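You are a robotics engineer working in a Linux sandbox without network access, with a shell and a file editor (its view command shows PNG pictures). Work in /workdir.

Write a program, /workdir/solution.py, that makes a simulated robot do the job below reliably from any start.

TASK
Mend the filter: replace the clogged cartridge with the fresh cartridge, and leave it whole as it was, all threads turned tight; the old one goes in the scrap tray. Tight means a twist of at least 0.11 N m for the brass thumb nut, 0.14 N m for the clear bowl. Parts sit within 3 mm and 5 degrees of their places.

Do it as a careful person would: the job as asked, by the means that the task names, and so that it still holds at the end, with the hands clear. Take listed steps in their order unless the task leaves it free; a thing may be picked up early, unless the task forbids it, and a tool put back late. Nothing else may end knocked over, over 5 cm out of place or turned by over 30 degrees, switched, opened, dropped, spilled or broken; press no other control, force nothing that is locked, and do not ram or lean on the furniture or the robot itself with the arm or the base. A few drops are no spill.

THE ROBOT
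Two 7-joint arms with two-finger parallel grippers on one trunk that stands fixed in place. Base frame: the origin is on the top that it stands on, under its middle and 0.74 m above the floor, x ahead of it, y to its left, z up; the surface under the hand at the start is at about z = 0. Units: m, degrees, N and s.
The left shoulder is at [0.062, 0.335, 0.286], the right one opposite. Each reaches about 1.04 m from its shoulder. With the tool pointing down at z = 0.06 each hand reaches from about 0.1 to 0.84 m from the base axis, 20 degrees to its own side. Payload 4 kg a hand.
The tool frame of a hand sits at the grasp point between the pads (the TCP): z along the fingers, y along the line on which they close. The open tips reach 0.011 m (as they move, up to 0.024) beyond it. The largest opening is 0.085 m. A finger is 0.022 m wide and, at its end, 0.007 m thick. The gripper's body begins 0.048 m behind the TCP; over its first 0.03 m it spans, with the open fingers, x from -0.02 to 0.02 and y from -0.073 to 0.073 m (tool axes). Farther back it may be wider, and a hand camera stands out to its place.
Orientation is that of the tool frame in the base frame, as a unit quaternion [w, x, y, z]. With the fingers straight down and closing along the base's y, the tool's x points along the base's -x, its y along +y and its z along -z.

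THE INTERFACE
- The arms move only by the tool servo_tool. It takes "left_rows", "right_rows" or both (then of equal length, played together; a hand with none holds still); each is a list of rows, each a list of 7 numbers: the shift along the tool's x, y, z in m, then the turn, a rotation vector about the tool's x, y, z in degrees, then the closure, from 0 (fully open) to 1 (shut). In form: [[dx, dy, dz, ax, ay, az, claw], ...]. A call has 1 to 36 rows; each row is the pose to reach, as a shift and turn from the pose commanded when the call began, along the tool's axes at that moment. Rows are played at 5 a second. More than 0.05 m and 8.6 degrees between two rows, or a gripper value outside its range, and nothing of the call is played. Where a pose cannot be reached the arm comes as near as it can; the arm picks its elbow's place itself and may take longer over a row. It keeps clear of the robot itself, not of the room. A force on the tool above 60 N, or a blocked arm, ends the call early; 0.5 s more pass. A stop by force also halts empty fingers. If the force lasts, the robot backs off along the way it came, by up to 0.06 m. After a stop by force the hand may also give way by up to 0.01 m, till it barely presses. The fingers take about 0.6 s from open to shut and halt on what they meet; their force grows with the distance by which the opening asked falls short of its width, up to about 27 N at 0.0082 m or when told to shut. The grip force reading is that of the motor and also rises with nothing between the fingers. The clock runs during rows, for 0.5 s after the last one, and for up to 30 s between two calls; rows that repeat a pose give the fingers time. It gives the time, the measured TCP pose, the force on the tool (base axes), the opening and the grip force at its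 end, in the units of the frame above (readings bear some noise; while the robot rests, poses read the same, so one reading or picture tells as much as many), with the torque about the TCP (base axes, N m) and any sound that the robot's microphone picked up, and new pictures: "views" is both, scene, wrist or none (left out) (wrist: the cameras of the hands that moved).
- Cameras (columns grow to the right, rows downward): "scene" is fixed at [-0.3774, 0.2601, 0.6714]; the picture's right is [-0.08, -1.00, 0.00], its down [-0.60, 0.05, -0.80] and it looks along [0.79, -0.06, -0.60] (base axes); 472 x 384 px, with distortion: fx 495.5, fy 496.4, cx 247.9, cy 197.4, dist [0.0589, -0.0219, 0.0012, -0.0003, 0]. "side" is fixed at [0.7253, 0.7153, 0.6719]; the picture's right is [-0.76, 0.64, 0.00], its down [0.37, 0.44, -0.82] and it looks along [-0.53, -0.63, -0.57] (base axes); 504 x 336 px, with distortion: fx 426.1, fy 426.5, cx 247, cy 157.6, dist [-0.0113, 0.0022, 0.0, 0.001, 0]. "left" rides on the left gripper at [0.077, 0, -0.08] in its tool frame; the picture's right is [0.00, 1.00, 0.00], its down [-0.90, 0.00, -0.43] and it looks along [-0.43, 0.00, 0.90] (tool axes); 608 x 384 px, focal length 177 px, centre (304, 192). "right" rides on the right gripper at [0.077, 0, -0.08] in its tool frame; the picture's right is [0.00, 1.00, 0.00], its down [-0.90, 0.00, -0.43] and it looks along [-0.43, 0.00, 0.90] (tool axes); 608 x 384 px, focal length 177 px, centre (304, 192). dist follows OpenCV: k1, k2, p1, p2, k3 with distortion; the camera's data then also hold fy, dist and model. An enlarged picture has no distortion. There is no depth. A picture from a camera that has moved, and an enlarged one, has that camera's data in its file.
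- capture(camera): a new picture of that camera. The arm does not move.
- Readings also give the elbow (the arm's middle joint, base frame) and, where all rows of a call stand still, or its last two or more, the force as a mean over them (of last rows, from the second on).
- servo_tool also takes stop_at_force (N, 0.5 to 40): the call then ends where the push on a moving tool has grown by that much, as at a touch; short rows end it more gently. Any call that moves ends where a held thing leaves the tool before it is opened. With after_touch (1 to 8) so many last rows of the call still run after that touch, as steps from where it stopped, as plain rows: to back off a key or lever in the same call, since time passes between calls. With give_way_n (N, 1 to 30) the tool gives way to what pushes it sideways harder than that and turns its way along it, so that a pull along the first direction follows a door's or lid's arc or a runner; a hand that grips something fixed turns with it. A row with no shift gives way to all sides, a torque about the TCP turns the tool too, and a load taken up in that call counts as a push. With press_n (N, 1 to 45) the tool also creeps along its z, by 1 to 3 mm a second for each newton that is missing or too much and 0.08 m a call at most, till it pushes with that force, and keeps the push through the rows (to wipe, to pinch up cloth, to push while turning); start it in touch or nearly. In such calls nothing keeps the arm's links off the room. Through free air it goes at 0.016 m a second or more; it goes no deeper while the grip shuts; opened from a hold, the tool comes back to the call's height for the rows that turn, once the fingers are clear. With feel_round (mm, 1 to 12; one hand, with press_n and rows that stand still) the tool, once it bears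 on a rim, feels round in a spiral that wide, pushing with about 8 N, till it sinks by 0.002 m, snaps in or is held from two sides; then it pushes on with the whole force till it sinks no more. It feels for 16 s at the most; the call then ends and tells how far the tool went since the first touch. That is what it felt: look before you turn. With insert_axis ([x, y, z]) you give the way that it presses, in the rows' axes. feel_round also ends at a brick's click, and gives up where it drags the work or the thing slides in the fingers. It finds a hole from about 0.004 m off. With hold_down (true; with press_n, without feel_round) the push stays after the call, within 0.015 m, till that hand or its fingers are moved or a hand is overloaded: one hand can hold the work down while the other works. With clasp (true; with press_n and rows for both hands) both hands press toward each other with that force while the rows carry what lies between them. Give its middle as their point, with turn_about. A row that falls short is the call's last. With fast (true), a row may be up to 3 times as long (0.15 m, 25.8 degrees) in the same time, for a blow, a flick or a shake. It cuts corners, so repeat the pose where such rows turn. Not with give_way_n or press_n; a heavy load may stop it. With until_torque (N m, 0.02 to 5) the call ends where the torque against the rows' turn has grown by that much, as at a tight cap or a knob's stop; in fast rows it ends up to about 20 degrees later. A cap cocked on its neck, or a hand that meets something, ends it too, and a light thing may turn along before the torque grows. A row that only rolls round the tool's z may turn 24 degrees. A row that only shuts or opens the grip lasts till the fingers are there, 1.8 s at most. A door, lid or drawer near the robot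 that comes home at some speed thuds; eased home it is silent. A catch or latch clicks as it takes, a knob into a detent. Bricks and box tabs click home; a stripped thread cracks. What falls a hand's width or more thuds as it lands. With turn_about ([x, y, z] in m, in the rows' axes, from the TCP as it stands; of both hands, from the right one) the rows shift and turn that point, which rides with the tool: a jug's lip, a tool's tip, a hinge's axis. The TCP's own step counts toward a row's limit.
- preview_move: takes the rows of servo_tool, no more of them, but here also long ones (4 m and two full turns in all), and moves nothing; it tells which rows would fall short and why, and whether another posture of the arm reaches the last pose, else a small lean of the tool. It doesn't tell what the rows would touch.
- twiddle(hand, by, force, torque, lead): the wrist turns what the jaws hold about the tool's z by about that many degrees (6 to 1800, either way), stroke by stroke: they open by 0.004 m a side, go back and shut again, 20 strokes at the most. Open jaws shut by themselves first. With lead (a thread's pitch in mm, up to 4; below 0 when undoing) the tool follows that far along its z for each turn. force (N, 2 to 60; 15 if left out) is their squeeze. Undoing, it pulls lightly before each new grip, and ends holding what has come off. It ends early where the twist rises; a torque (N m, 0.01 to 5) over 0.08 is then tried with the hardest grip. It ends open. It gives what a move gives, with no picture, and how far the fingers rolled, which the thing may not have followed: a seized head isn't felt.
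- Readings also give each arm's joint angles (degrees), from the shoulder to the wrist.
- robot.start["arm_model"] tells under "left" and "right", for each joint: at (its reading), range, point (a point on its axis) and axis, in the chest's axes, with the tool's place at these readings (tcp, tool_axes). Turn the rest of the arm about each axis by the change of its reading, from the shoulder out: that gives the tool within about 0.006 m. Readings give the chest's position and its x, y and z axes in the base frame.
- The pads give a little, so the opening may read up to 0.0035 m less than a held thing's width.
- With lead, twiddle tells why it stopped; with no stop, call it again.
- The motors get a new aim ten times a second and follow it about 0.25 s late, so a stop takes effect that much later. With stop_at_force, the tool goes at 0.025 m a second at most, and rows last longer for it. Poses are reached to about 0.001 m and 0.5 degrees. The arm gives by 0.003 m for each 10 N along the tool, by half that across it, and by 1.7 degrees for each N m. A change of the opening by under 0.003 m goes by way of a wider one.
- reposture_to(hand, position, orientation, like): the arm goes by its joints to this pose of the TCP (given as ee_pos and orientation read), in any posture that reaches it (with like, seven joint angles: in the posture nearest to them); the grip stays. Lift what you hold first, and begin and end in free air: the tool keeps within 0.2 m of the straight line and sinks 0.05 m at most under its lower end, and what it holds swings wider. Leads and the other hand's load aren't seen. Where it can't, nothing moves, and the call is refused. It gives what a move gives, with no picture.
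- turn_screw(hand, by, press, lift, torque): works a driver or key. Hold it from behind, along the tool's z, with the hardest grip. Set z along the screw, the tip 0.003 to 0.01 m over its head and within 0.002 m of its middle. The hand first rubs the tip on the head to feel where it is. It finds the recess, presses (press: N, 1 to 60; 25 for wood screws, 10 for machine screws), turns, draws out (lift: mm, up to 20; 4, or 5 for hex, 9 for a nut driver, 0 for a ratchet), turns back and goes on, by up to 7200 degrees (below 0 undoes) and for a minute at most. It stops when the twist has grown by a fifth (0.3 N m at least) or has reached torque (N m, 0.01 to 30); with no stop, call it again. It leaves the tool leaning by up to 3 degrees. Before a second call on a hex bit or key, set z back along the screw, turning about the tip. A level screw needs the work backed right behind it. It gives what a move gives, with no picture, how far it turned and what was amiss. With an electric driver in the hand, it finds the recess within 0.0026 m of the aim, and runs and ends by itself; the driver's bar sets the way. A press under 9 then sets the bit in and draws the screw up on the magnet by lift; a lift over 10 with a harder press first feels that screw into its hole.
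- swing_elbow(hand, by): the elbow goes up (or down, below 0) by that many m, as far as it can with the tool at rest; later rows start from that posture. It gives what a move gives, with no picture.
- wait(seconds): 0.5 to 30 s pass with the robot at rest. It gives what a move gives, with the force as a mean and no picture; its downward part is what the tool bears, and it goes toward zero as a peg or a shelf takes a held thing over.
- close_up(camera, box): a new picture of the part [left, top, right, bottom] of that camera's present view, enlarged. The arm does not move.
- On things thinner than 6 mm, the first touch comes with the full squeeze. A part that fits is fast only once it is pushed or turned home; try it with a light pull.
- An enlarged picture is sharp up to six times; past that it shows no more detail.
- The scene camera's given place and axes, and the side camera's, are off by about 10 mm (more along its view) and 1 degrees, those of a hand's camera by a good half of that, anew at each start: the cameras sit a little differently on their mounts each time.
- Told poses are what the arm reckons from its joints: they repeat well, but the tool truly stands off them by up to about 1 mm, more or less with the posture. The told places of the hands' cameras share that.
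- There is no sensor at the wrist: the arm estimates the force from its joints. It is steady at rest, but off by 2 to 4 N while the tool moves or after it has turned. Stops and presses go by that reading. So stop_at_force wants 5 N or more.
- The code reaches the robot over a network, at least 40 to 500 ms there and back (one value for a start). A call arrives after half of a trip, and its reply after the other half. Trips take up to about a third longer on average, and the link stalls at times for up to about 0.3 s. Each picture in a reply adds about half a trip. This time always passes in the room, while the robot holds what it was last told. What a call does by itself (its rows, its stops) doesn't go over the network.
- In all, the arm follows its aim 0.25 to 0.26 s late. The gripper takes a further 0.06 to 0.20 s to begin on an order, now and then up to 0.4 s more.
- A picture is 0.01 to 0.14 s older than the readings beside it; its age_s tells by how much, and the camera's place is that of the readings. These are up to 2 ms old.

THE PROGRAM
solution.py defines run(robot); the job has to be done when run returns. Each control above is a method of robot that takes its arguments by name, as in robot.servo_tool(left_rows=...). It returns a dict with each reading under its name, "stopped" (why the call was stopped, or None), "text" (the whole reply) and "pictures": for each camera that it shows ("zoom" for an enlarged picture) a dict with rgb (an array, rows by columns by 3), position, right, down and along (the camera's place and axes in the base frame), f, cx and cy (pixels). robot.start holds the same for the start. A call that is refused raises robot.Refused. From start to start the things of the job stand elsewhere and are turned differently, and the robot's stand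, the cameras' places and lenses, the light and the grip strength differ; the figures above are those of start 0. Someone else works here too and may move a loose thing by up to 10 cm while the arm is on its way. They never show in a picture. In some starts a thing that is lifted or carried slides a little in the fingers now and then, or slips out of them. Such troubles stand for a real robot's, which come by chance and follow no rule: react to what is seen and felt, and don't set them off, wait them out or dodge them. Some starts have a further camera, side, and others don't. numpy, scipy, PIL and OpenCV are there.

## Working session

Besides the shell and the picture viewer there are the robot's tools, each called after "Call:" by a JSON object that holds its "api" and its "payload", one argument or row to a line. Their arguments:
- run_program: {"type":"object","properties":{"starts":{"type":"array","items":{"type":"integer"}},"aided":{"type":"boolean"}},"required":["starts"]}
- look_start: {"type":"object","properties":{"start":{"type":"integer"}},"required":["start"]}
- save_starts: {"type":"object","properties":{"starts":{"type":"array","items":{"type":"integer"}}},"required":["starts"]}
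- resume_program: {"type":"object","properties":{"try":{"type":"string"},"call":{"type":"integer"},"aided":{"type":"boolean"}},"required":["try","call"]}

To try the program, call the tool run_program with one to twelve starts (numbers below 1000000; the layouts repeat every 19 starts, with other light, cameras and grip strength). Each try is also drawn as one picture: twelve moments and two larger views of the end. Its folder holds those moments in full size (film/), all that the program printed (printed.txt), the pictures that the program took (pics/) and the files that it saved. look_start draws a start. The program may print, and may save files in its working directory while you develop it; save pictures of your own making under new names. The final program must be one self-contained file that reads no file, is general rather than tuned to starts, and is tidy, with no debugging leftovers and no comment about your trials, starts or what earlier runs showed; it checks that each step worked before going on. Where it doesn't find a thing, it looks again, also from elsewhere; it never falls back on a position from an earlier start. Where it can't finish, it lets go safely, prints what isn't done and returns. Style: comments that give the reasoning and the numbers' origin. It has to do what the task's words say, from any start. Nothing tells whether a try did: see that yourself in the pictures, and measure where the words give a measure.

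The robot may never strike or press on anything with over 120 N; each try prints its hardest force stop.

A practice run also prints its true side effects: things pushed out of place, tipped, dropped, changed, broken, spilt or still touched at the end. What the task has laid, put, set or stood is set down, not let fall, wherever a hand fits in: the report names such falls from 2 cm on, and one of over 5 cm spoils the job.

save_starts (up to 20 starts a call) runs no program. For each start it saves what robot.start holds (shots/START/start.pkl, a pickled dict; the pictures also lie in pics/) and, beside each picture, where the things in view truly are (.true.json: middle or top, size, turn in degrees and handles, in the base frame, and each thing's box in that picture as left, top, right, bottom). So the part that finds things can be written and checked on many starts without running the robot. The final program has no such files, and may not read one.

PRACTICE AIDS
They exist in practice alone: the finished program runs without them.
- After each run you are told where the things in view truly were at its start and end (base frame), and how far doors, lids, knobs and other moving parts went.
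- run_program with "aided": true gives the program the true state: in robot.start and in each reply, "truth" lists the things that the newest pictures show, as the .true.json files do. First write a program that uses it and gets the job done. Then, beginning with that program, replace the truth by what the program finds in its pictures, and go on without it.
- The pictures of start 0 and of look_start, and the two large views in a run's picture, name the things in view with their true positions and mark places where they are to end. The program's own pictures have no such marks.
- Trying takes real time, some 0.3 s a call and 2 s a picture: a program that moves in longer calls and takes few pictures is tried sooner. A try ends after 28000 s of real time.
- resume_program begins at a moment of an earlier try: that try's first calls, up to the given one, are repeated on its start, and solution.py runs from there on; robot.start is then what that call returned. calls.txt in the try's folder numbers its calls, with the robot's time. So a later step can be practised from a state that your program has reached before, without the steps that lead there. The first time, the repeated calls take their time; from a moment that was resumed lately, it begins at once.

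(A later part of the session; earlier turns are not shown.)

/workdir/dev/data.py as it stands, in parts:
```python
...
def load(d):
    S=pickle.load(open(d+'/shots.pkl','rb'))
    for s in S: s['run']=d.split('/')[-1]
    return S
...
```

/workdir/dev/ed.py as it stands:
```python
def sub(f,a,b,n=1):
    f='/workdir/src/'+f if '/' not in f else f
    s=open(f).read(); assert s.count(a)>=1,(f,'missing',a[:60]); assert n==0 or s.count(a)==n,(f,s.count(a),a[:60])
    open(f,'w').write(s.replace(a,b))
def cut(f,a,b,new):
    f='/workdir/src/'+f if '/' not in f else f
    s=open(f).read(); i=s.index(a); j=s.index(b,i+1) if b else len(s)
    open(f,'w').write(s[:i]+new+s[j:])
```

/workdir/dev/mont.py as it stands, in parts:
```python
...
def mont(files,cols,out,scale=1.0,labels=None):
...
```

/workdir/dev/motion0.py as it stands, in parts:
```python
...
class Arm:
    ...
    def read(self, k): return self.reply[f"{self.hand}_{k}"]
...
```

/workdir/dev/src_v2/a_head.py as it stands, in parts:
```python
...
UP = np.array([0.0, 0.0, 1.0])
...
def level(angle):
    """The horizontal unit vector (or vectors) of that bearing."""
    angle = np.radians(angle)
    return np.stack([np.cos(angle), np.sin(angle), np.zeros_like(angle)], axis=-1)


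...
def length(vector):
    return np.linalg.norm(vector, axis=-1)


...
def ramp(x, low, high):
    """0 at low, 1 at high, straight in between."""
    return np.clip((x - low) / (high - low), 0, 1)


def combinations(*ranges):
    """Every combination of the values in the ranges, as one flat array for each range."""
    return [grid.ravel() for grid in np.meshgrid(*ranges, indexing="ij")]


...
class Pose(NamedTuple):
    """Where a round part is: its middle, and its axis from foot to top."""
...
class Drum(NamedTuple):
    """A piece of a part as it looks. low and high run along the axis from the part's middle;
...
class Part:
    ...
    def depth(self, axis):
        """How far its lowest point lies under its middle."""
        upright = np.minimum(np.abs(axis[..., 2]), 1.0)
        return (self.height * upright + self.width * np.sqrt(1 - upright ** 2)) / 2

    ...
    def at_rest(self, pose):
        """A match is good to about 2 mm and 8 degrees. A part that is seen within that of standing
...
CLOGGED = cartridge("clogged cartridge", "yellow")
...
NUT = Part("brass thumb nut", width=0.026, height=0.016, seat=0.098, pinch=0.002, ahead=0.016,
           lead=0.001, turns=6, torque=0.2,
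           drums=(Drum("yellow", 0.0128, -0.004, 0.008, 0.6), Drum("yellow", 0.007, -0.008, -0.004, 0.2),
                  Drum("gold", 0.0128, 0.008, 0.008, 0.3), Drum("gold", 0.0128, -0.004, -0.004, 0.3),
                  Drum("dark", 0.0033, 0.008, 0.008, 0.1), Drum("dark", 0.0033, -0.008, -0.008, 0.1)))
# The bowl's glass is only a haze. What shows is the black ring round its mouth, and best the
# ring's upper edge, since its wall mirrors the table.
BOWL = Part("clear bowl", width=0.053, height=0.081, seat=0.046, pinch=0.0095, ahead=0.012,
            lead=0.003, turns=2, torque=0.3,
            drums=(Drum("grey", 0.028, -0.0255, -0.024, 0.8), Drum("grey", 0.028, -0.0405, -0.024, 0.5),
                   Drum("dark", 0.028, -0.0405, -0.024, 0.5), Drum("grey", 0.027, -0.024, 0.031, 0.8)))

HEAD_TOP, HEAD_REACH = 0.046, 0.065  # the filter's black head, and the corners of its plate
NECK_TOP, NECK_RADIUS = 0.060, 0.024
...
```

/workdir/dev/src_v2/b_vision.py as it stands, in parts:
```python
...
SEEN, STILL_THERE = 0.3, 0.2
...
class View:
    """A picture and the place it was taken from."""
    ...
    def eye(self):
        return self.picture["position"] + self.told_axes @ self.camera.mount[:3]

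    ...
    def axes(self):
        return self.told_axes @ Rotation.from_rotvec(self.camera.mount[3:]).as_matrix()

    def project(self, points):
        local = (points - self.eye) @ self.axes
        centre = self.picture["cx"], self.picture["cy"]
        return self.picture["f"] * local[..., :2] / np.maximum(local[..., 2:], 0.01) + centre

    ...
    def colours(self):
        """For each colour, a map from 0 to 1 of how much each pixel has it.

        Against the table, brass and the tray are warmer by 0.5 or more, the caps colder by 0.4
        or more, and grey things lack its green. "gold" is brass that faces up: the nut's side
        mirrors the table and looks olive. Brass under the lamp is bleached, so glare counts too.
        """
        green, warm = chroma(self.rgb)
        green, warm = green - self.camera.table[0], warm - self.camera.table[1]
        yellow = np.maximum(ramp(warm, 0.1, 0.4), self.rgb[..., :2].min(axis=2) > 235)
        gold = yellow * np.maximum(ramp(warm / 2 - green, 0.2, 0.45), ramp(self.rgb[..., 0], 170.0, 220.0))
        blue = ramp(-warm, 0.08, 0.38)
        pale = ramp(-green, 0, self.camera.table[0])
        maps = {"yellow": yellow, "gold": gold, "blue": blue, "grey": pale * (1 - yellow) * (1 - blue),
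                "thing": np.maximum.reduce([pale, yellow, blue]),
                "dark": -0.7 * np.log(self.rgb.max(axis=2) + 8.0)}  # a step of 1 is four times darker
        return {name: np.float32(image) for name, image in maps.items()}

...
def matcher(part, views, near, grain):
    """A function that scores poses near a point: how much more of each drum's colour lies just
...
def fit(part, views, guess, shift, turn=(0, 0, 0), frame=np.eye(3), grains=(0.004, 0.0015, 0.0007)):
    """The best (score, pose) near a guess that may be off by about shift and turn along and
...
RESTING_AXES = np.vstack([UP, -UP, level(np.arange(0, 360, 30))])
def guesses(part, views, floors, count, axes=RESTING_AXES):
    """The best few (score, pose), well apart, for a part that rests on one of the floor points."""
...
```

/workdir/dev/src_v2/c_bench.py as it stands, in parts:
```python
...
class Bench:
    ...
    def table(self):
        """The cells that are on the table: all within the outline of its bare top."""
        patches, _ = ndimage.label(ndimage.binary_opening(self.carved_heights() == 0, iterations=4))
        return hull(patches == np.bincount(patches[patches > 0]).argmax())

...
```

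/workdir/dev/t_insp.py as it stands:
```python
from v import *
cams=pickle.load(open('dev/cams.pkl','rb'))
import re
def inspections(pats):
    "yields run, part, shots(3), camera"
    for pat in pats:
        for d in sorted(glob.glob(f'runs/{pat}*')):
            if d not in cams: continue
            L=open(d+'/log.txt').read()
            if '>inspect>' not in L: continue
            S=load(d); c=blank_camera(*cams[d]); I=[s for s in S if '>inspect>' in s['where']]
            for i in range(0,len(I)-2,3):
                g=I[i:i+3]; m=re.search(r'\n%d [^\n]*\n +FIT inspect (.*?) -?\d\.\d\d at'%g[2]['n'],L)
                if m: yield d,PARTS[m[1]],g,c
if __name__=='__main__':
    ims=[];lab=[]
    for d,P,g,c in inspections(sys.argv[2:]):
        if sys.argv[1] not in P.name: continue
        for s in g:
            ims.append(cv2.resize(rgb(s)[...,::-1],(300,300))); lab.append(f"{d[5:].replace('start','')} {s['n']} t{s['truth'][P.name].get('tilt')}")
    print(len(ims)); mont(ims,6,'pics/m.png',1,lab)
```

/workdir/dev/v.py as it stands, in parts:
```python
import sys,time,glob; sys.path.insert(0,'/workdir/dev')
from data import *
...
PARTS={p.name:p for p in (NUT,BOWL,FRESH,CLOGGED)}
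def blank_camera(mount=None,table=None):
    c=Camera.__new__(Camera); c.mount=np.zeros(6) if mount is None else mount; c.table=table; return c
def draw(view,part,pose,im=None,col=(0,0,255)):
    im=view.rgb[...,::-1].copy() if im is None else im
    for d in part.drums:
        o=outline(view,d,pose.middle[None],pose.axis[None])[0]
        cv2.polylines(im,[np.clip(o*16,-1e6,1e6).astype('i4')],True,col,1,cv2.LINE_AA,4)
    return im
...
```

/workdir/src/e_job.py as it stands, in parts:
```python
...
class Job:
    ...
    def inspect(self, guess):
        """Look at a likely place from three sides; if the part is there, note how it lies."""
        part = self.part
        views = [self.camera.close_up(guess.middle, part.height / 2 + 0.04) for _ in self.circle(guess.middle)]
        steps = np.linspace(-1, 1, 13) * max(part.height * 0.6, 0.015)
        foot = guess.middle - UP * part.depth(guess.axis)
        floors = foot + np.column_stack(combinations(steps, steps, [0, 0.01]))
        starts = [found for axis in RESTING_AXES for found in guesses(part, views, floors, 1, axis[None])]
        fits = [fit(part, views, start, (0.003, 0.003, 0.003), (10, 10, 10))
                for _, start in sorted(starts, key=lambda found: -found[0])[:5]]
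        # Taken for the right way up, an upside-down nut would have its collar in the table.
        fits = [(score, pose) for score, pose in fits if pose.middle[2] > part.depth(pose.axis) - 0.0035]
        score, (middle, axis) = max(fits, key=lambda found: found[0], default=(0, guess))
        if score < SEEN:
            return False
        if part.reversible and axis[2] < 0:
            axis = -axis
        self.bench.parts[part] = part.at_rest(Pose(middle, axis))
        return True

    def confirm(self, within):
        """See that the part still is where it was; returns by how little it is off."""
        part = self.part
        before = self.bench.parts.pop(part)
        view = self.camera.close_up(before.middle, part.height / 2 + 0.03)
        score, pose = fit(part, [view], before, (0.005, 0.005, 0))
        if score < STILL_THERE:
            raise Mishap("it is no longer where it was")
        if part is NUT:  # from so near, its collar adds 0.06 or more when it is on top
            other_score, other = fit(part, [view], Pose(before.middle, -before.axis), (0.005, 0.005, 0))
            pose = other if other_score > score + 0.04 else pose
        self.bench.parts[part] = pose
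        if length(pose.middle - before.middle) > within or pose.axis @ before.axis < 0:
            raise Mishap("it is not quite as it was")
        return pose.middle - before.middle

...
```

View /workdir/pics/m.png

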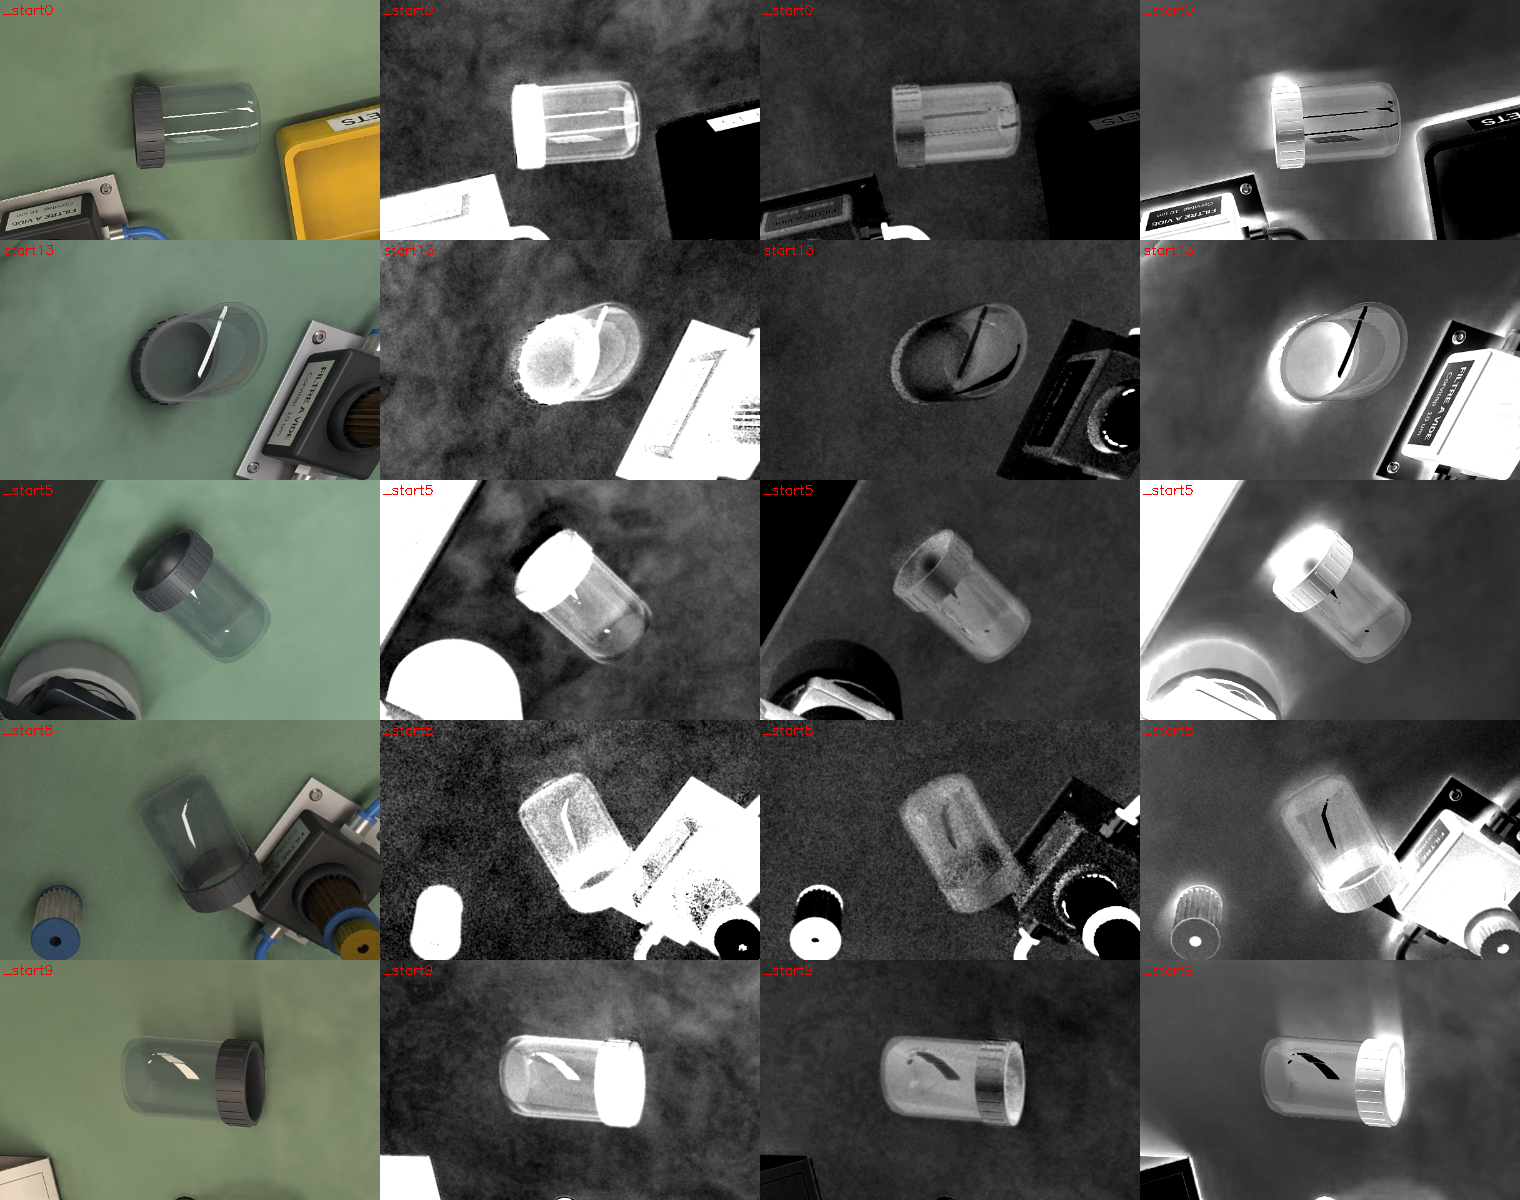

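```bash
cd /workdir && cat > /tmp/e4.py <<'EOF'
import sys; sys.path.insert(0,'dev')
from ed import *
cut('e_job.py','''        steps = np.linspace(-1, 1, 13) * max(part.height * 0.6, 0.015)''','''    def confirm''','''        score, pose = locate(part, views, guess)
        if score > SEEN:
            self.bench.parts[part] = pose
        return score > SEEN

''')
s=open('src/b_vision.py').read()
s+='''

def locate(part, views, guess):
    """The best (score, pose) for a part that rests near a guess, whichever way round."""
    steps = np.linspace(-1, 1, 17) * max(part.height * 0.8, 0.015)
    floors = guess.middle - UP * part.depth(guess.axis) + np.column_stack(combinations(steps, steps, [0, 0.01]))
    starts = [found for axis in RESTING_AXES for found in guesses(part, views, floors, 1, axis[None])]
    fits = [fit(part, views, start, (0.003, 0.003, 0.003), (10, 10, 10))
            for _, start in sorted(starts, key=lambda found: -found[0])[:5]]
    # Taken for the right way up, an upside-down nut would have its collar in the table.
    fits = [(score, pose) for score, pose in fits if pose.middle[2] > part.depth(pose.axis) - 0.0035]
    score, (middle, axis) = max(fits, key=lambda found: found[0], default=(0, guess))
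    return score, part.at_rest(Pose(middle, -axis if part.reversible and axis[2] < 0 else axis))
'''
open('src/b_vision.py','w').write(s)
sub('b_vision.py','''                "thing": np.maximum.reduce([pale, yellow, blue]),
''','''                "thing": np.maximum.reduce([pale, yellow, blue]), "haze": ramp(-green - np.minimum(warm, 0), 0.01, 0.09),
''')
EOF
python3 /tmp/e4.py
cat > dev/t_loc.py <<'EOF'
from t_insp import *
from dataclasses import replace
from multiprocessing import Pool
cv2.setNumThreads(1)
def centre(V):
    A=np.zeros((3,3)); b=np.zeros(3)
    for v in V:
        p=v.picture; d=v.axes@[(304-p['cx'])/p['f'],(192-p['cy'])/p['f'],1]; d/=length(d); M=np.eye(3)-np.outer(d,d); A+=M; b+=M@v.eye
    return np.linalg.solve(A,b)
exec(open('dev/variants.py').read())
def one(a):
    d,name,g,cam=a; c=blank_camera(*cam); P=PARTS[name]
    V=[View(pic(s),c) for s in g]; m=centre(V); T=g[2]['truth'][P.name]; ax=UP if abs(m[2]-P.height/2)<abs(m[2]-P.width/2) else level(0.)
    out=f"{d[5:]:12s} {g[0]['n']:3d} {P.name[:7]} off {1000*length(m-T['centre']):4.0f} z {T['centre'][2]:.3f} t{T.get('tilt'):3} |"
    for Q in VARIANTS.get(name,[P]):
        t=time.time(); sc,p=locate(Q,V,Pose(m,ax)); out+=f" {sc:.2f} e{1000*length(p.middle-T['centre']):5.1f} t{np.degrees(np.arccos(p.axis[2])):3.0f} |"
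    return out+' %.1fs'%(time.time()-t)
if __name__=='__main__':
    jobs=[(d,P.name,g,cams[d]) for d,P,g,c in inspections(sys.argv[2:]) if sys.argv[1] in P.name]
    with Pool(4) as p: print('\n'.join(p.map(one,jobs)))
EOF
cat > dev/variants.py <<'EOF'
D=Drum
VARIANTS={BOWL.name:[BOWL,
 replace(BOWL,drums=(D("grey",0.028,-0.0255,-0.024,0.5),D("grey",0.028,-0.0405,-0.024,0.3),D("dark",0.028,-0.0405,-0.024,0.3),D("haze",0.0265,-0.036,0.036,0.5))),
 replace(BOWL,drums=(D("grey",0.028,-0.0255,-0.024,0.4),D("grey",0.028,-0.0405,-0.024,0.2),D("dark",0.028,-0.0405,-0.024,0.4),D("haze",0.026,-0.032,0.036,0.6))),
 replace(BOWL,drums=(D("grey",0.028,-0.0255,-0.024,0.5),D("dark",0.028,-0.0405,-0.024,0.5),D("haze",0.026,-0.036,0.038,0.6))),
]}
EOF
nproc; OMP_NUM_THREADS=1 python3 dev/t_loc.py bowl 014 015 016
```

```text
2
014_start3   303 clear b off   10 z 0.041 t  0 | 0.61 e  1.9 t  0 | 0.43 e  1.4 t  0 | 0.42 e  1.6 t  0 | 0.29 e  1.5 t180 | 5.1s
015_start4   263 clear b off   10 z 0.041 t  0 | 0.68 e  1.2 t  0 | 0.00 e  9.2 t  0 | 0.47 e  1.3 t  0 | 0.14 e  6.4 t 77 | 5.3s
016_start0    88 clear b off    4 z 0.027 t 91 | 0.44 e 63.8 t 90 | 0.39 e  1.5 t 90 | 0.38 e  1.4 t 90 | 0.36 e  1.4 t 90 | 5.0s
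016_start10   82 clear b off    8 z 0.041 t  0 | 0.62 e  0.8 t  0 | 0.40 e  0.6 t  0 | 0.41 e  0.7 t  0 | 0.32 e  2.0 t180 | 5.0s
016_start13   80 clear b off    3 z 0.041 t  0 | 0.69 e  0.8 t  0 | 0.42 e  0.9 t  0 | 0.42 e  1.1 t  0 | 0.10 e 16.3 t 90 | 5.1s
016_start5    78 clear b off   63 z 0.027 t 91 | 0.42 e  2.6 t 90 | 0.38 e  2.4 t 90 | 0.37 e  2.4 t 90 | 0.31 e  2.3 t 90 | 5.3s
016_start5   136 clear b off   10 z 0.027 t 91 | 0.56 e 63.6 t 90 | 0.40 e  1.8 t 90 | 0.39 e  1.8 t 90 | 0.36 e  1.7 t 90 | 4.7s
016_start5   180 clear b off   26 z 0.027 t 91 | 0.54 e 63.6 t 90 | 0.42 e  1.9 t 90 | 0.41 e  2.0 t 90 | 0.37 e  2.1 t 90 | 5.3s
016_start5   229 clear b off   27 z 0.027 t 91 | 0.52 e 63.8 t 90 | 0.42 e  2.0 t 90 | 0.34 e  9.3 t 90 | 0.37 e  2.2 t 90 | 3.8s
016_start5   278 clear b off   11 z 0.027 t 91 | 0.52 e 63.4 t 90 | 0.45 e  2.0 t 90 | 0.43 e  2.0 t 90 | 0.34 e  4.8 t 90 | 3.6s
016_start5   326 clear b off    7 z 0.027 t 91 | 0.54 e 63.6 t 90 | 0.40 e  1.9 t 90 | 0.38 e  2.0 t 90 | 0.36 e  1.8 t 90 | 4.0s
016_start5   371 clear b off   27 z 0.027 t 91 | 0.52 e 63.6 t 90 | 0.42 e  1.9 t 90 | 0.41 e  1.9 t 90 | 0.38 e  2.0 t 90 | 3.8s
016_start5   420 clear b off   11 z 0.027 t 91 | 0.50 e  2.1 t 90 | 0.44 e  2.0 t 90 | 0.43 e  2.1 t 90 | 0.33 e  4.6 t 90 | 3.6s
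016_start8    79 clear b off    6 z 0.027 t 91 | 0.43 e  1.2 t 90 | 0.41 e  1.2 t 90 | 0.40 e  1.2 t 90 | 0.37 e  1.2 t 90 | 3.5s
016_start8   318 clear b off    8 z 0.041 t  0 | 0.60 e  1.9 t  0 | 0.40 e  1.6 t  0 | 0.42 e  1.8 t  0 | 0.26 e  1.7 t180 | 3.5s
016_start9    79 clear b off   71 z 0.093 t  0 | 0.22 e 61.2 t 90 | 0.13 e 61.3 t 90 | 0.14 e 69.7 t 90 | 0.10 e 62.9 t 90 | 3.5s
016_start9    92 clear b off   66 z 0.093 t  0 | 0.19 e 94.5 t 90 | 0.00 e 61.9 t  0 | 0.15 e 63.0 t 90 | 0.10 e 49.2 t  0 | 2.5s
016_start9   108 clear b off  291 z 0.093 t  0 | 0.20 e257.4 t 90 | 0.12 e256.0 t 90 | 0.10 e257.6 t 90 | 0.09 e257.0 t 90 | 2.2s
016_start9   160 clear b off   36 z 0.093 t  0 | 0.17 e 28.6 t 90 | 0.21 e  3.1 t  0 | 0.25 e  2.2 t  0 | 0.26 e  4.2 t  0 | 2.3s
016_start9   505 clear b off    7 z 0.027 t 91 | 0.52 e  1.4 t 90 | 0.48 e  1.4 t 90 | 0.43 e  1.4 t 90 | 0.37 e  1.2 t 90 | 1.7s
016_start9   570 clear b off    7 z 0.041 t  0 | 0.65 e  0.7 t  0 | 0.43 e  0.7 t  0 | 0.44 e  0.7 t  0 | 0.39 e  0.5 t  0 | 2.6s
```

```bash
cd /workdir && cat > /tmp/t2.py <<'EOF'
import sys; sys.path.insert(0,'dev')
from t_loc import *
cands=[D("grey",0.028,-0.0255,-0.024,1),D("grey",0.028,-0.0405,-0.024,1),D("dark",0.028,-0.0405,-0.024,1),D("dark",0.028,-0.0255,-0.024,1),D("haze",0.028,-0.0405,-0.024,1),
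 D("haze",0.0265,-0.036,0.036,1),D("haze",0.026,-0.036,0.032,1),D("haze",0.0255,-0.0405,0.035,1),D("haze",0.027,-0.0405,0.033,1),D("haze",0.026,-0.01,0.035,1),D("haze",0.025,-0.01,0.036,1),D("haze",0.0255,-0.01,0.033,1),D("haze",0.0255,0.015,0.035,1)]
k=0
for d,P,g,c in inspections(['014','015','016']):
    if P is not BOWL or (d.endswith('t5') and g[0]['n']>200): continue
    V=[View(pic(s),c) for s in g]; T=g[2]['truth'][P.name]; m=np.array(T['centre'])
    if length(centre(V)-m)>.04: continue
    Q=VARIANTS[P.name][1]
    if T['tilt']<10: pose=fit(Q,V,Pose(m,UP),(.002,.002,.001))[1]
    else: pose=max([fit(Q,V,Pose(m,a),(.001,.001,.001),(0,0,10),grains=(.004,)) for a in RESTING_AXES[2:]],key=lambda f:f[0])[1]; pose=fit(Q,V,pose,(.002,.002,.001),(0,0,5))[1]
    for gr in (.005,.0007):
        print(d[5:].ljust(12),T['tilt'],gr,np.array([matcher(replace(P,drums=(x,)),V,m,gr)(*pose)[0] for x in cands]))
EOF
python3 /tmp/t2.py
```

```text
014_start3   0 0.005 [0.47 0.45 0.22 0.11 0.55 0.83 0.84 0.84 0.85 0.67 0.63 0.64 0.59]
014_start3   0 0.0007 [ 0.32  0.19  0.1  -0.05  0.2   0.32  0.21  0.26  0.4   0.31  0.17  0.11  0.22]
015_start4   0 0.005 [0.5  0.5  0.24 0.11 0.55 0.83 0.83 0.84 0.85 0.68 0.66 0.67 0.63]
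015_start4   0 0.0007 [ 0.38  0.25  0.17 -0.05  0.24  0.27  0.27  0.3   0.4   0.35  0.22  0.17  0.3 ]
016_start0   91 0.005 [0.27 0.67 0.28 0.09 0.58 0.78 0.7  0.84 0.84 0.64 0.64 0.58 0.56]
016_start0   91 0.0007 [0.1  0.35 0.14 0.04 0.31 0.33 0.3  0.24 0.3  0.33 0.12 0.19 0.19]
016_start10  0 0.005 [0.57 0.53 0.17 0.04 0.59 0.86 0.84 0.85 0.89 0.67 0.65 0.65 0.63]
016_start10  0 0.0007 [ 0.3   0.22  0.09 -0.07  0.34  0.29  0.18  0.23  0.44  0.34  0.2   0.14  0.26]
016_start13  0 0.005 [0.52 0.51 0.24 0.1  0.58 0.81 0.83 0.83 0.85 0.65 0.63 0.65 0.61]
016_start13  0 0.0007 [ 0.38  0.23  0.17 -0.05  0.27  0.22  0.25  0.26  0.39  0.31  0.2   0.16  0.27]
016_start5   91 0.005 [0.3  0.7  0.31 0.08 0.66 0.78 0.72 0.88 0.87 0.67 0.68 0.63 0.59]
016_start5   91 0.0007 [0.13 0.41 0.18 0.04 0.4  0.29 0.28 0.2  0.25 0.3  0.13 0.19 0.16]
016_start5   91 0.005 [0.27 0.69 0.29 0.08 0.65 0.79 0.74 0.88 0.88 0.67 0.68 0.64 0.59]
016_start5   91 0.0007 [0.13 0.41 0.18 0.05 0.39 0.35 0.31 0.2  0.27 0.35 0.13 0.19 0.19]
016_start8   91 0.005 [0.25 0.55 0.29 0.08 0.43 0.72 0.66 0.76 0.76 0.65 0.64 0.6  0.58]
016_start8   91 0.0007 [0.13 0.29 0.13 0.08 0.21 0.35 0.22 0.19 0.31 0.32 0.19 0.15 0.21]
016_start8   0 0.005 [0.47 0.42 0.26 0.1  0.49 0.8  0.8  0.8  0.81 0.67 0.64 0.65 0.61]
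016_start8   0 0.0007 [ 0.32  0.16  0.15 -0.03  0.14  0.27  0.21  0.29  0.39  0.32  0.21  0.14  0.26]
016_start9   0 0.005 [ 0.07 -0.    0.05 -0.04  0.05  0.51  0.48  0.5   0.5   0.56  0.55  0.53  0.59]
016_start9   0 0.0007 [ 0.08 -0.02  0.   -0.05  0.02  0.34  0.16  0.14  0.21  0.29  0.09  0.07  0.15]
016_start9   91 0.005 [0.3  0.69 0.32 0.09 0.59 0.76 0.69 0.84 0.85 0.68 0.67 0.62 0.61]
016_start9   91 0.0007 [0.16 0.32 0.14 0.08 0.17 0.41 0.27 0.19 0.29 0.35 0.16 0.15 0.21]
016_start9   0 0.005 [0.46 0.42 0.22 0.08 0.47 0.74 0.74 0.74 0.75 0.6  0.57 0.58 0.55]
016_start9   0 0.0007 [ 0.38  0.21  0.17 -0.05  0.19  0.25  0.23  0.28  0.38  0.31  0.22  0.15  0.27]
```

```bash
cd /workdir && cat > /tmp/e5.py <<'EOF'
import sys; sys.path.insert(0,'dev')
from ed import *
cut('b_vision.py','''    starts = [found for axis in RESTING_AXES''','''    # Taken for the right way up''','''    starts = [start for axes in np.split(RESTING_AXES, [1, 2, 5, 8, 11])  # either end up, and lying four ways
              for _, start in guesses(part, views, floors, 1, axes)]
    fits = [fit(part, views, start, (0.003, 0.003, 0.003), (10, 10, 10)) for start in starts]
''')
sub('dev/t_loc.py'.replace('dev','/workdir/dev'),'''    out=f"{d[5:]''','''    if m[2]<.06: m[2]=P.depth(ax)
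    out=f"{d[5:]''')
EOF
python3 /tmp/e5.py
cat > dev/variants.py <<'EOF'
D=Drum
VARIANTS={BOWL.name:[
 replace(BOWL,drums=(D("grey",0.028,-0.0255,-0.024,0.5),D("grey",0.028,-0.0405,-0.024,0.3),D("dark",0.028,-0.0405,-0.024,0.5),D("haze",0.0268,-0.04,0.034,0.8))),
 replace(BOWL,drums=(D("grey",0.028,-0.0255,-0.024,0.5),D("grey",0.028,-0.0405,-0.024,0.4),D("dark",0.028,-0.0405,-0.024,0.5),D("haze",0.0265,-0.0405,0.035,0.7))),
]}
EOF
sed -i 's/Pool(4)/Pool(2)/' dev/t_loc.py; OMP_NUM_THREADS=1 python3 dev/t_loc.py "" 014 015 016
```

```text
014_start14  126 brass t off    2 z 0.008 t  0 | 0.71 e  0.8 t  0 | 3.7s
014_start3   191 brass t off   12 z 0.013 t 90 | 0.36 e  2.1 t146 | 3.1s
014_start3   303 clear b off   10 z 0.041 t  0 | 0.64 e  1.6 t  0 | 0.60 e  1.7 t  0 | 2.7s
014_start5   127 brass t off    6 z 0.008 t180 | 0.77 e  1.8 t180 | 4.6s
014_start9   188 brass t off    3 z 0.008 t  0 | 0.68 e  0.5 t  0 | 4.5s
014_start9   226 brass t off    4 z 0.008 t180 | 0.74 e  0.5 t180 | 3.3s
014_start9   262 brass t off    4 z 0.008 t180 | 0.61 e  0.4 t180 | 3.3s
015_start16  194 brass t off    3 z 0.008 t  0 | 0.75 e  0.5 t  0 | 3.4s
015_start4   263 clear b off    9 z 0.041 t  0 | 0.67 e  1.4 t  0 | 0.65 e  1.4 t  0 | 3.1s
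016_start0    88 clear b off    1 z 0.027 t 91 | 0.56 e  1.5 t 90 | 0.60 e  1.5 t 90 | 2.2s
016_start0   214 clogged off  232 z 0.021 t 90 | 0.14 e227.4 t  0 | 2.4s
016_start0   226 clogged off  346 z 0.021 t 90 | 0.18 e395.7 t 74 | 2.3s
016_start0   241 clogged off  380 z 0.021 t 90 | 0.09 e392.3 t 90 | 2.1s
016_start0   275 clogged off  343 z 0.021 t 90 | 0.18 e395.6 t 73 | 2.2s
016_start0   290 clogged off  236 z 0.021 t 90 | 0.18 e233.0 t 81 | 2.2s
016_start0   301 clogged off  370 z 0.021 t 90 | 0.08 e361.6 t 90 | 2.1s
016_start0   332 clogged off  235 z 0.021 t 90 | 0.15 e184.1 t 81 | 2.3s
016_start0   344 clogged off  346 z 0.021 t 90 | 0.14 e381.7 t 90 | 2.3s
016_start0   359 clogged off  397 z 0.021 t 90 | 0.17 e397.0 t 77 | 2.3s
016_start0   394 clogged off  229 z 0.021 t 90 | 0.18 e233.1 t 81 | 2.4s
016_start0   407 clogged off  343 z 0.021 t 90 | 0.16 e345.8 t 90 | 2.2s
016_start0   422 clogged off  203 z 0.021 t 90 | 0.09 e223.9 t 82 | 2.4s
016_start0   447 clogged off  230 z 0.021 t 90 | 0.18 e232.7 t 82 | 2.3s
016_start0   459 clogged off  348 z 0.021 t 90 | 0.09 e353.2 t  0 | 2.5s
016_start0   474 clogged off  376 z 0.021 t 90 | 0.07 e365.1 t  0 | 3.2s
016_start1   156 clogged off  166 z 0.030 t  0 | 0.19 e166.7 t 81 | 2.5s
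016_start1   168 clogged off  277 z 0.030 t  0 | 0.18 e277.8 t 90 | 3.1s
016_start1   183 clogged off  319 z 0.030 t  0 | 0.07 e299.3 t  0 | 2.8s
016_start1   217 clogged off  277 z 0.030 t  0 | 0.18 e280.1 t 90 | 2.3s
016_start1   232 clogged off  170 z 0.030 t  0 | 0.18 e166.5 t 90 | 2.3s
016_start1   243 clogged off  303 z 0.030 t  0 | 0.17 e332.3 t 76 | 2.2s
016_start1   275 clogged off  168 z 0.030 t  0 | 0.18 e166.5 t 82 | 2.5s
016_start1   287 clogged off  276 z 0.030 t  0 | 0.19 e278.4 t 90 | 2.8s
016_start1   321 clogged off  167 z 0.030 t  0 | 0.17 e166.6 t 77 | 2.5s
016_start1   332 clogged off  295 z 0.030 t  0 | 0.18 e277.7 t 90 | 2.6s
016_start1   347 clogged off  162 z 0.030 t  0 | 0.07 e160.3 t  0 | 2.8s
016_start1   372 clogged off  165 z 0.030 t  0 | 0.16 e115.7 t 90 | 2.3s
016_start1   384 clogged off  280 z 0.030 t  0 | 0.17 e278.0 t 90 | 2.3s
016_start1   399 clogged off  314 z 0.030 t  0 | 0.07 e299.1 t 11 | 2.3s
016_start10   82 clear b off    8 z 0.041 t  0 | 0.59 e  0.6 t  0 | 0.56 e  0.7 t  0 | 2.3s
016_start10  217 fresh c off    2 z 0.017 t 90 | 0.62 e  1.3 t 90 | 2.4s
016_start11  156 clogged off    6 z 0.026 t  0 | 0.58 e  0.9 t  0 | 2.4s
016_start11  233 fresh c off    9 z 0.026 t  0 | 0.63 e  0.7 t  0 | 2.8s
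016_start11  300 brass t off    5 z 0.008 t  0 | 0.69 e  0.5 t  0 | 3.3s
016_start13   80 clear b off    3 z 0.041 t  0 | 0.65 e  1.0 t  0 | 0.62 e  1.0 t  0 | 2.4s
016_start13  212 fresh c off    5 z 0.026 t  0 | 0.64 e  0.4 t  0 | 3.1s
016_start13  256 fresh c off    3 z 0.017 t 90 | 0.76 e  0.8 t 90 | 2.7s
016_start17  132 brass t off    3 z 0.011 t167 | 0.70 e  0.8 t169 | 3.6s
016_start17  203 clogged off    2 z 0.017 t 90 | 0.75 e  0.3 t 90 | 2.4s
016_start17  254 clogged off    2 z 0.017 t 90 | 0.69 e  0.3 t 90 | 2.9s
016_start17  293 clogged off    3 z 0.017 t 90 | 0.69 e  0.6 t 90 | 2.4s
016_start17  336 clogged off    3 z 0.017 t 90 | 0.65 e  0.6 t 90 | 2.2s
016_start17  415 fresh c off    4 z 0.026 t  0 | 0.66 e  0.7 t  0 | 2.3s
016_start17  536 brass t off    6 z 0.008 t  0 | 0.64 e  1.2 t  0 | 3.2s
016_start2   135 brass t off    0 z 0.008 t180 | 0.74 e  1.3 t180 | 3.3s
016_start2   234 fresh c off    1 z 0.017 t 90 | 0.78 e  1.5 t 90 | 2.2s
016_start2   417 brass t off    3 z 0.008 t  0 | 0.69 e  1.1 t  0 | 3.1s
016_start3   144 brass t off    9 z 0.013 t 90 | 0.38 e  2.2 t139 | 3.5s
016_start3   236 clogged off    6 z 0.016 t 90 | 0.62 e  1.4 t 90 | 2.2s
016_start3   303 fresh c off    3 z 0.026 t  0 | 0.56 e  1.4 t  0 | 2.3s
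016_start5    78 clear b off   63 z 0.027 t 91 | 0.46 e  2.1 t 90 | 0.55 e  2.2 t 90 | 2.2s
016_start5   136 clear b off    8 z 0.027 t 91 | 0.52 e  1.6 t 90 | 0.58 e  1.6 t 90 | 2.8s
016_start5   180 clear b off   27 z 0.027 t 91 | 0.55 e  1.8 t 90 | 0.61 e  1.7 t 90 | 3.1s
016_start5   229 clear b off   28 z 0.027 t 91 | 0.55 e  2.0 t 90 | 0.62 e  1.8 t 90 | 3.3s
016_start5   278 clear b off   10 z 0.027 t 91 | 0.58 e  1.7 t 90 | 0.63 e  1.8 t 90 | 3.3s
016_start5   326 clear b off    4 z 0.027 t 91 | 0.51 e  1.7 t 90 | 0.57 e  1.7 t 90 | 3.5s
016_start5   371 clear b off   27 z 0.027 t 91 | 0.54 e  1.7 t 90 | 0.61 e  1.7 t 90 | 3.0s
016_start5   420 clear b off   10 z 0.027 t 91 | 0.57 e  1.7 t 90 | 0.63 e  1.8 t 90 | 2.9s
016_start6   186 fresh c off    4 z 0.026 t  0 | 0.54 e  1.5 t  0 | 3.4s
016_start6   247 brass t off    7 z 0.008 t  0 | 0.62 e  0.7 t  0 | 4.7s
016_start6   294 brass t off    7 z 0.008 t180 | 0.56 e  1.7 t180 | 4.6s
016_start8    79 clear b off    5 z 0.027 t 91 | 0.56 e  1.0 t 90 | 0.58 e  1.1 t 90 | 3.5s
016_start8   318 clear b off    7 z 0.041 t  0 | 0.61 e  1.9 t  0 | 0.58 e  2.0 t  0 | 3.4s
016_start9    79 clear b off   67 z 0.093 t  0 | 0.12 e 61.7 t  0 | 0.14 e 58.8 t  8 | 3.2s
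016_start9    92 clear b off   62 z 0.093 t  0 | 0.19 e 60.6 t 90 | 0.18 e 60.3 t100 | 3.4s
016_start9   108 clear b off  290 z 0.093 t  0 | 0.14 e205.7 t 57 | 0.15 e224.5 t104 | 2.9s
016_start9   160 clear b off   36 z 0.093 t  0 | 0.30 e  1.6 t  0 | 0.27 e  7.8 t180 | 2.5s
016_start9   279 clogged off    7 z 0.072 t  0 | 0.49 e  1.5 t  0 | 3.5s
016_start9   365 brass t off    5 z 0.008 t  0 | 0.74 e  1.0 t  0 | 5.0s
016_start9   401 brass t off    3 z 0.008 t  0 | 0.74 e  0.8 t  0 | 4.7s
016_start9   505 clear b off    5 z 0.027 t 91 | 0.61 e  1.1 t 90 | 0.66 e  1.2 t 90 | 3.4s
016_start9   570 clear b off    5 z 0.041 t  0 | 0.66 e  0.8 t  0 | 0.62 e  0.8 t  0 | 2.7s
```

```bash
cd /workdir && cat > /tmp/e6.py <<'EOF'
import sys; sys.path.insert(0,'dev')
from ed import *
cut('a_head.py','''# The bowl's glass is only a haze.''','''HEAD_TOP, HEAD_REACH''','''# The bowl's glass is only a haze. The black ring round its mouth shows best at its upper edge,
# since its wall mirrors the table.
BOWL = Part("clear bowl", width=0.053, height=0.081, seat=0.046, pinch=0.0095, ahead=0.012,
            lead=0.003, turns=2, torque=0.3,
            drums=(Drum("grey", 0.028, -0.0255, -0.024, 0.5), Drum("grey", 0.028, -0.0405, -0.024, 0.4),
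                   Drum("dark", 0.028, -0.0405, -0.024, 0.5), Drum("haze", 0.0265, -0.0405, 0.035, 0.7)))

''')
EOF
python3 /tmp/e6.py; echo "D=Drum
VARIANTS={}" > dev/variants.py
cat > /tmp/t3.py <<'EOF'
import sys; sys.path.insert(0,'dev')
from t_loc import *
ims=[];lab=[]
for d,P,g,c in inspections(['014_start3','016_start3']):
    if P is not NUT: continue
    V=[View(pic(s),c) for s in g]; T=g[2]['truth'][P.name]; m=np.array(T['centre']); sc,p=locate(P,V,Pose(m,level(0.))); print(T,p)
    for v in V:
        x,y=v.project(m).astype(int); cr=lambda im: cv2.resize(im[max(y-70,0):y+70,x-70:x+70],(280,280))
        ims+=[cr(draw(v,P,p)),cr(v.rgb[...,::-1])]+[cr(cv2.cvtColor(np.uint8(255*v.colours[k]),cv2.COLOR_GRAY2BGR)) for k in ('yellow','gold','thing')]
for d in ('runs/016_start0','runs/016_start1'):
    S=[s for s in load(d) if s['where'].endswith('find>picture')][-15:-10]; c=blank_camera(*cams[d])
    for s in S:
        v=View(pic(s),c); x,y=v.project(np.array(S[-1]['truth'][CLOGGED.name]['centre'])).astype(int)
        im=cv2.getRectSubPix(v.rgb[...,::-1].copy(),(90,90),(float(x),float(y))); ims.append(cv2.resize(im,(280,280)))
mont(ims,5,'pics/m.png',0.9,['']*len(ims))
EOF
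python3 /tmp/t3.py
```

```text
{'name': 'brass thumb nut', 'centre': [0.147, 0.054, 0.013], 'size': [0.026, 0.026, 0.016], 'yaw': 45.0, 'tilt': 90, 'foot_top_z': [0.0, 0.026]} Pose(middle=array([0.15, 0.06, 0.01]), axis=array([-0.66,  0.75,  0.  ]))
{'name': 'brass thumb nut', 'centre': [0.178, -0.112, 0.013], 'size': [0.026, 0.026, 0.016], 'yaw': 22.0, 'tilt': 90, 'foot_top_z': [-0.004, 0.03]} Pose(middle=array([ 0.18, -0.11,  0.01]), axis=array([-0.1 ,  0.62, -0.78]))
```

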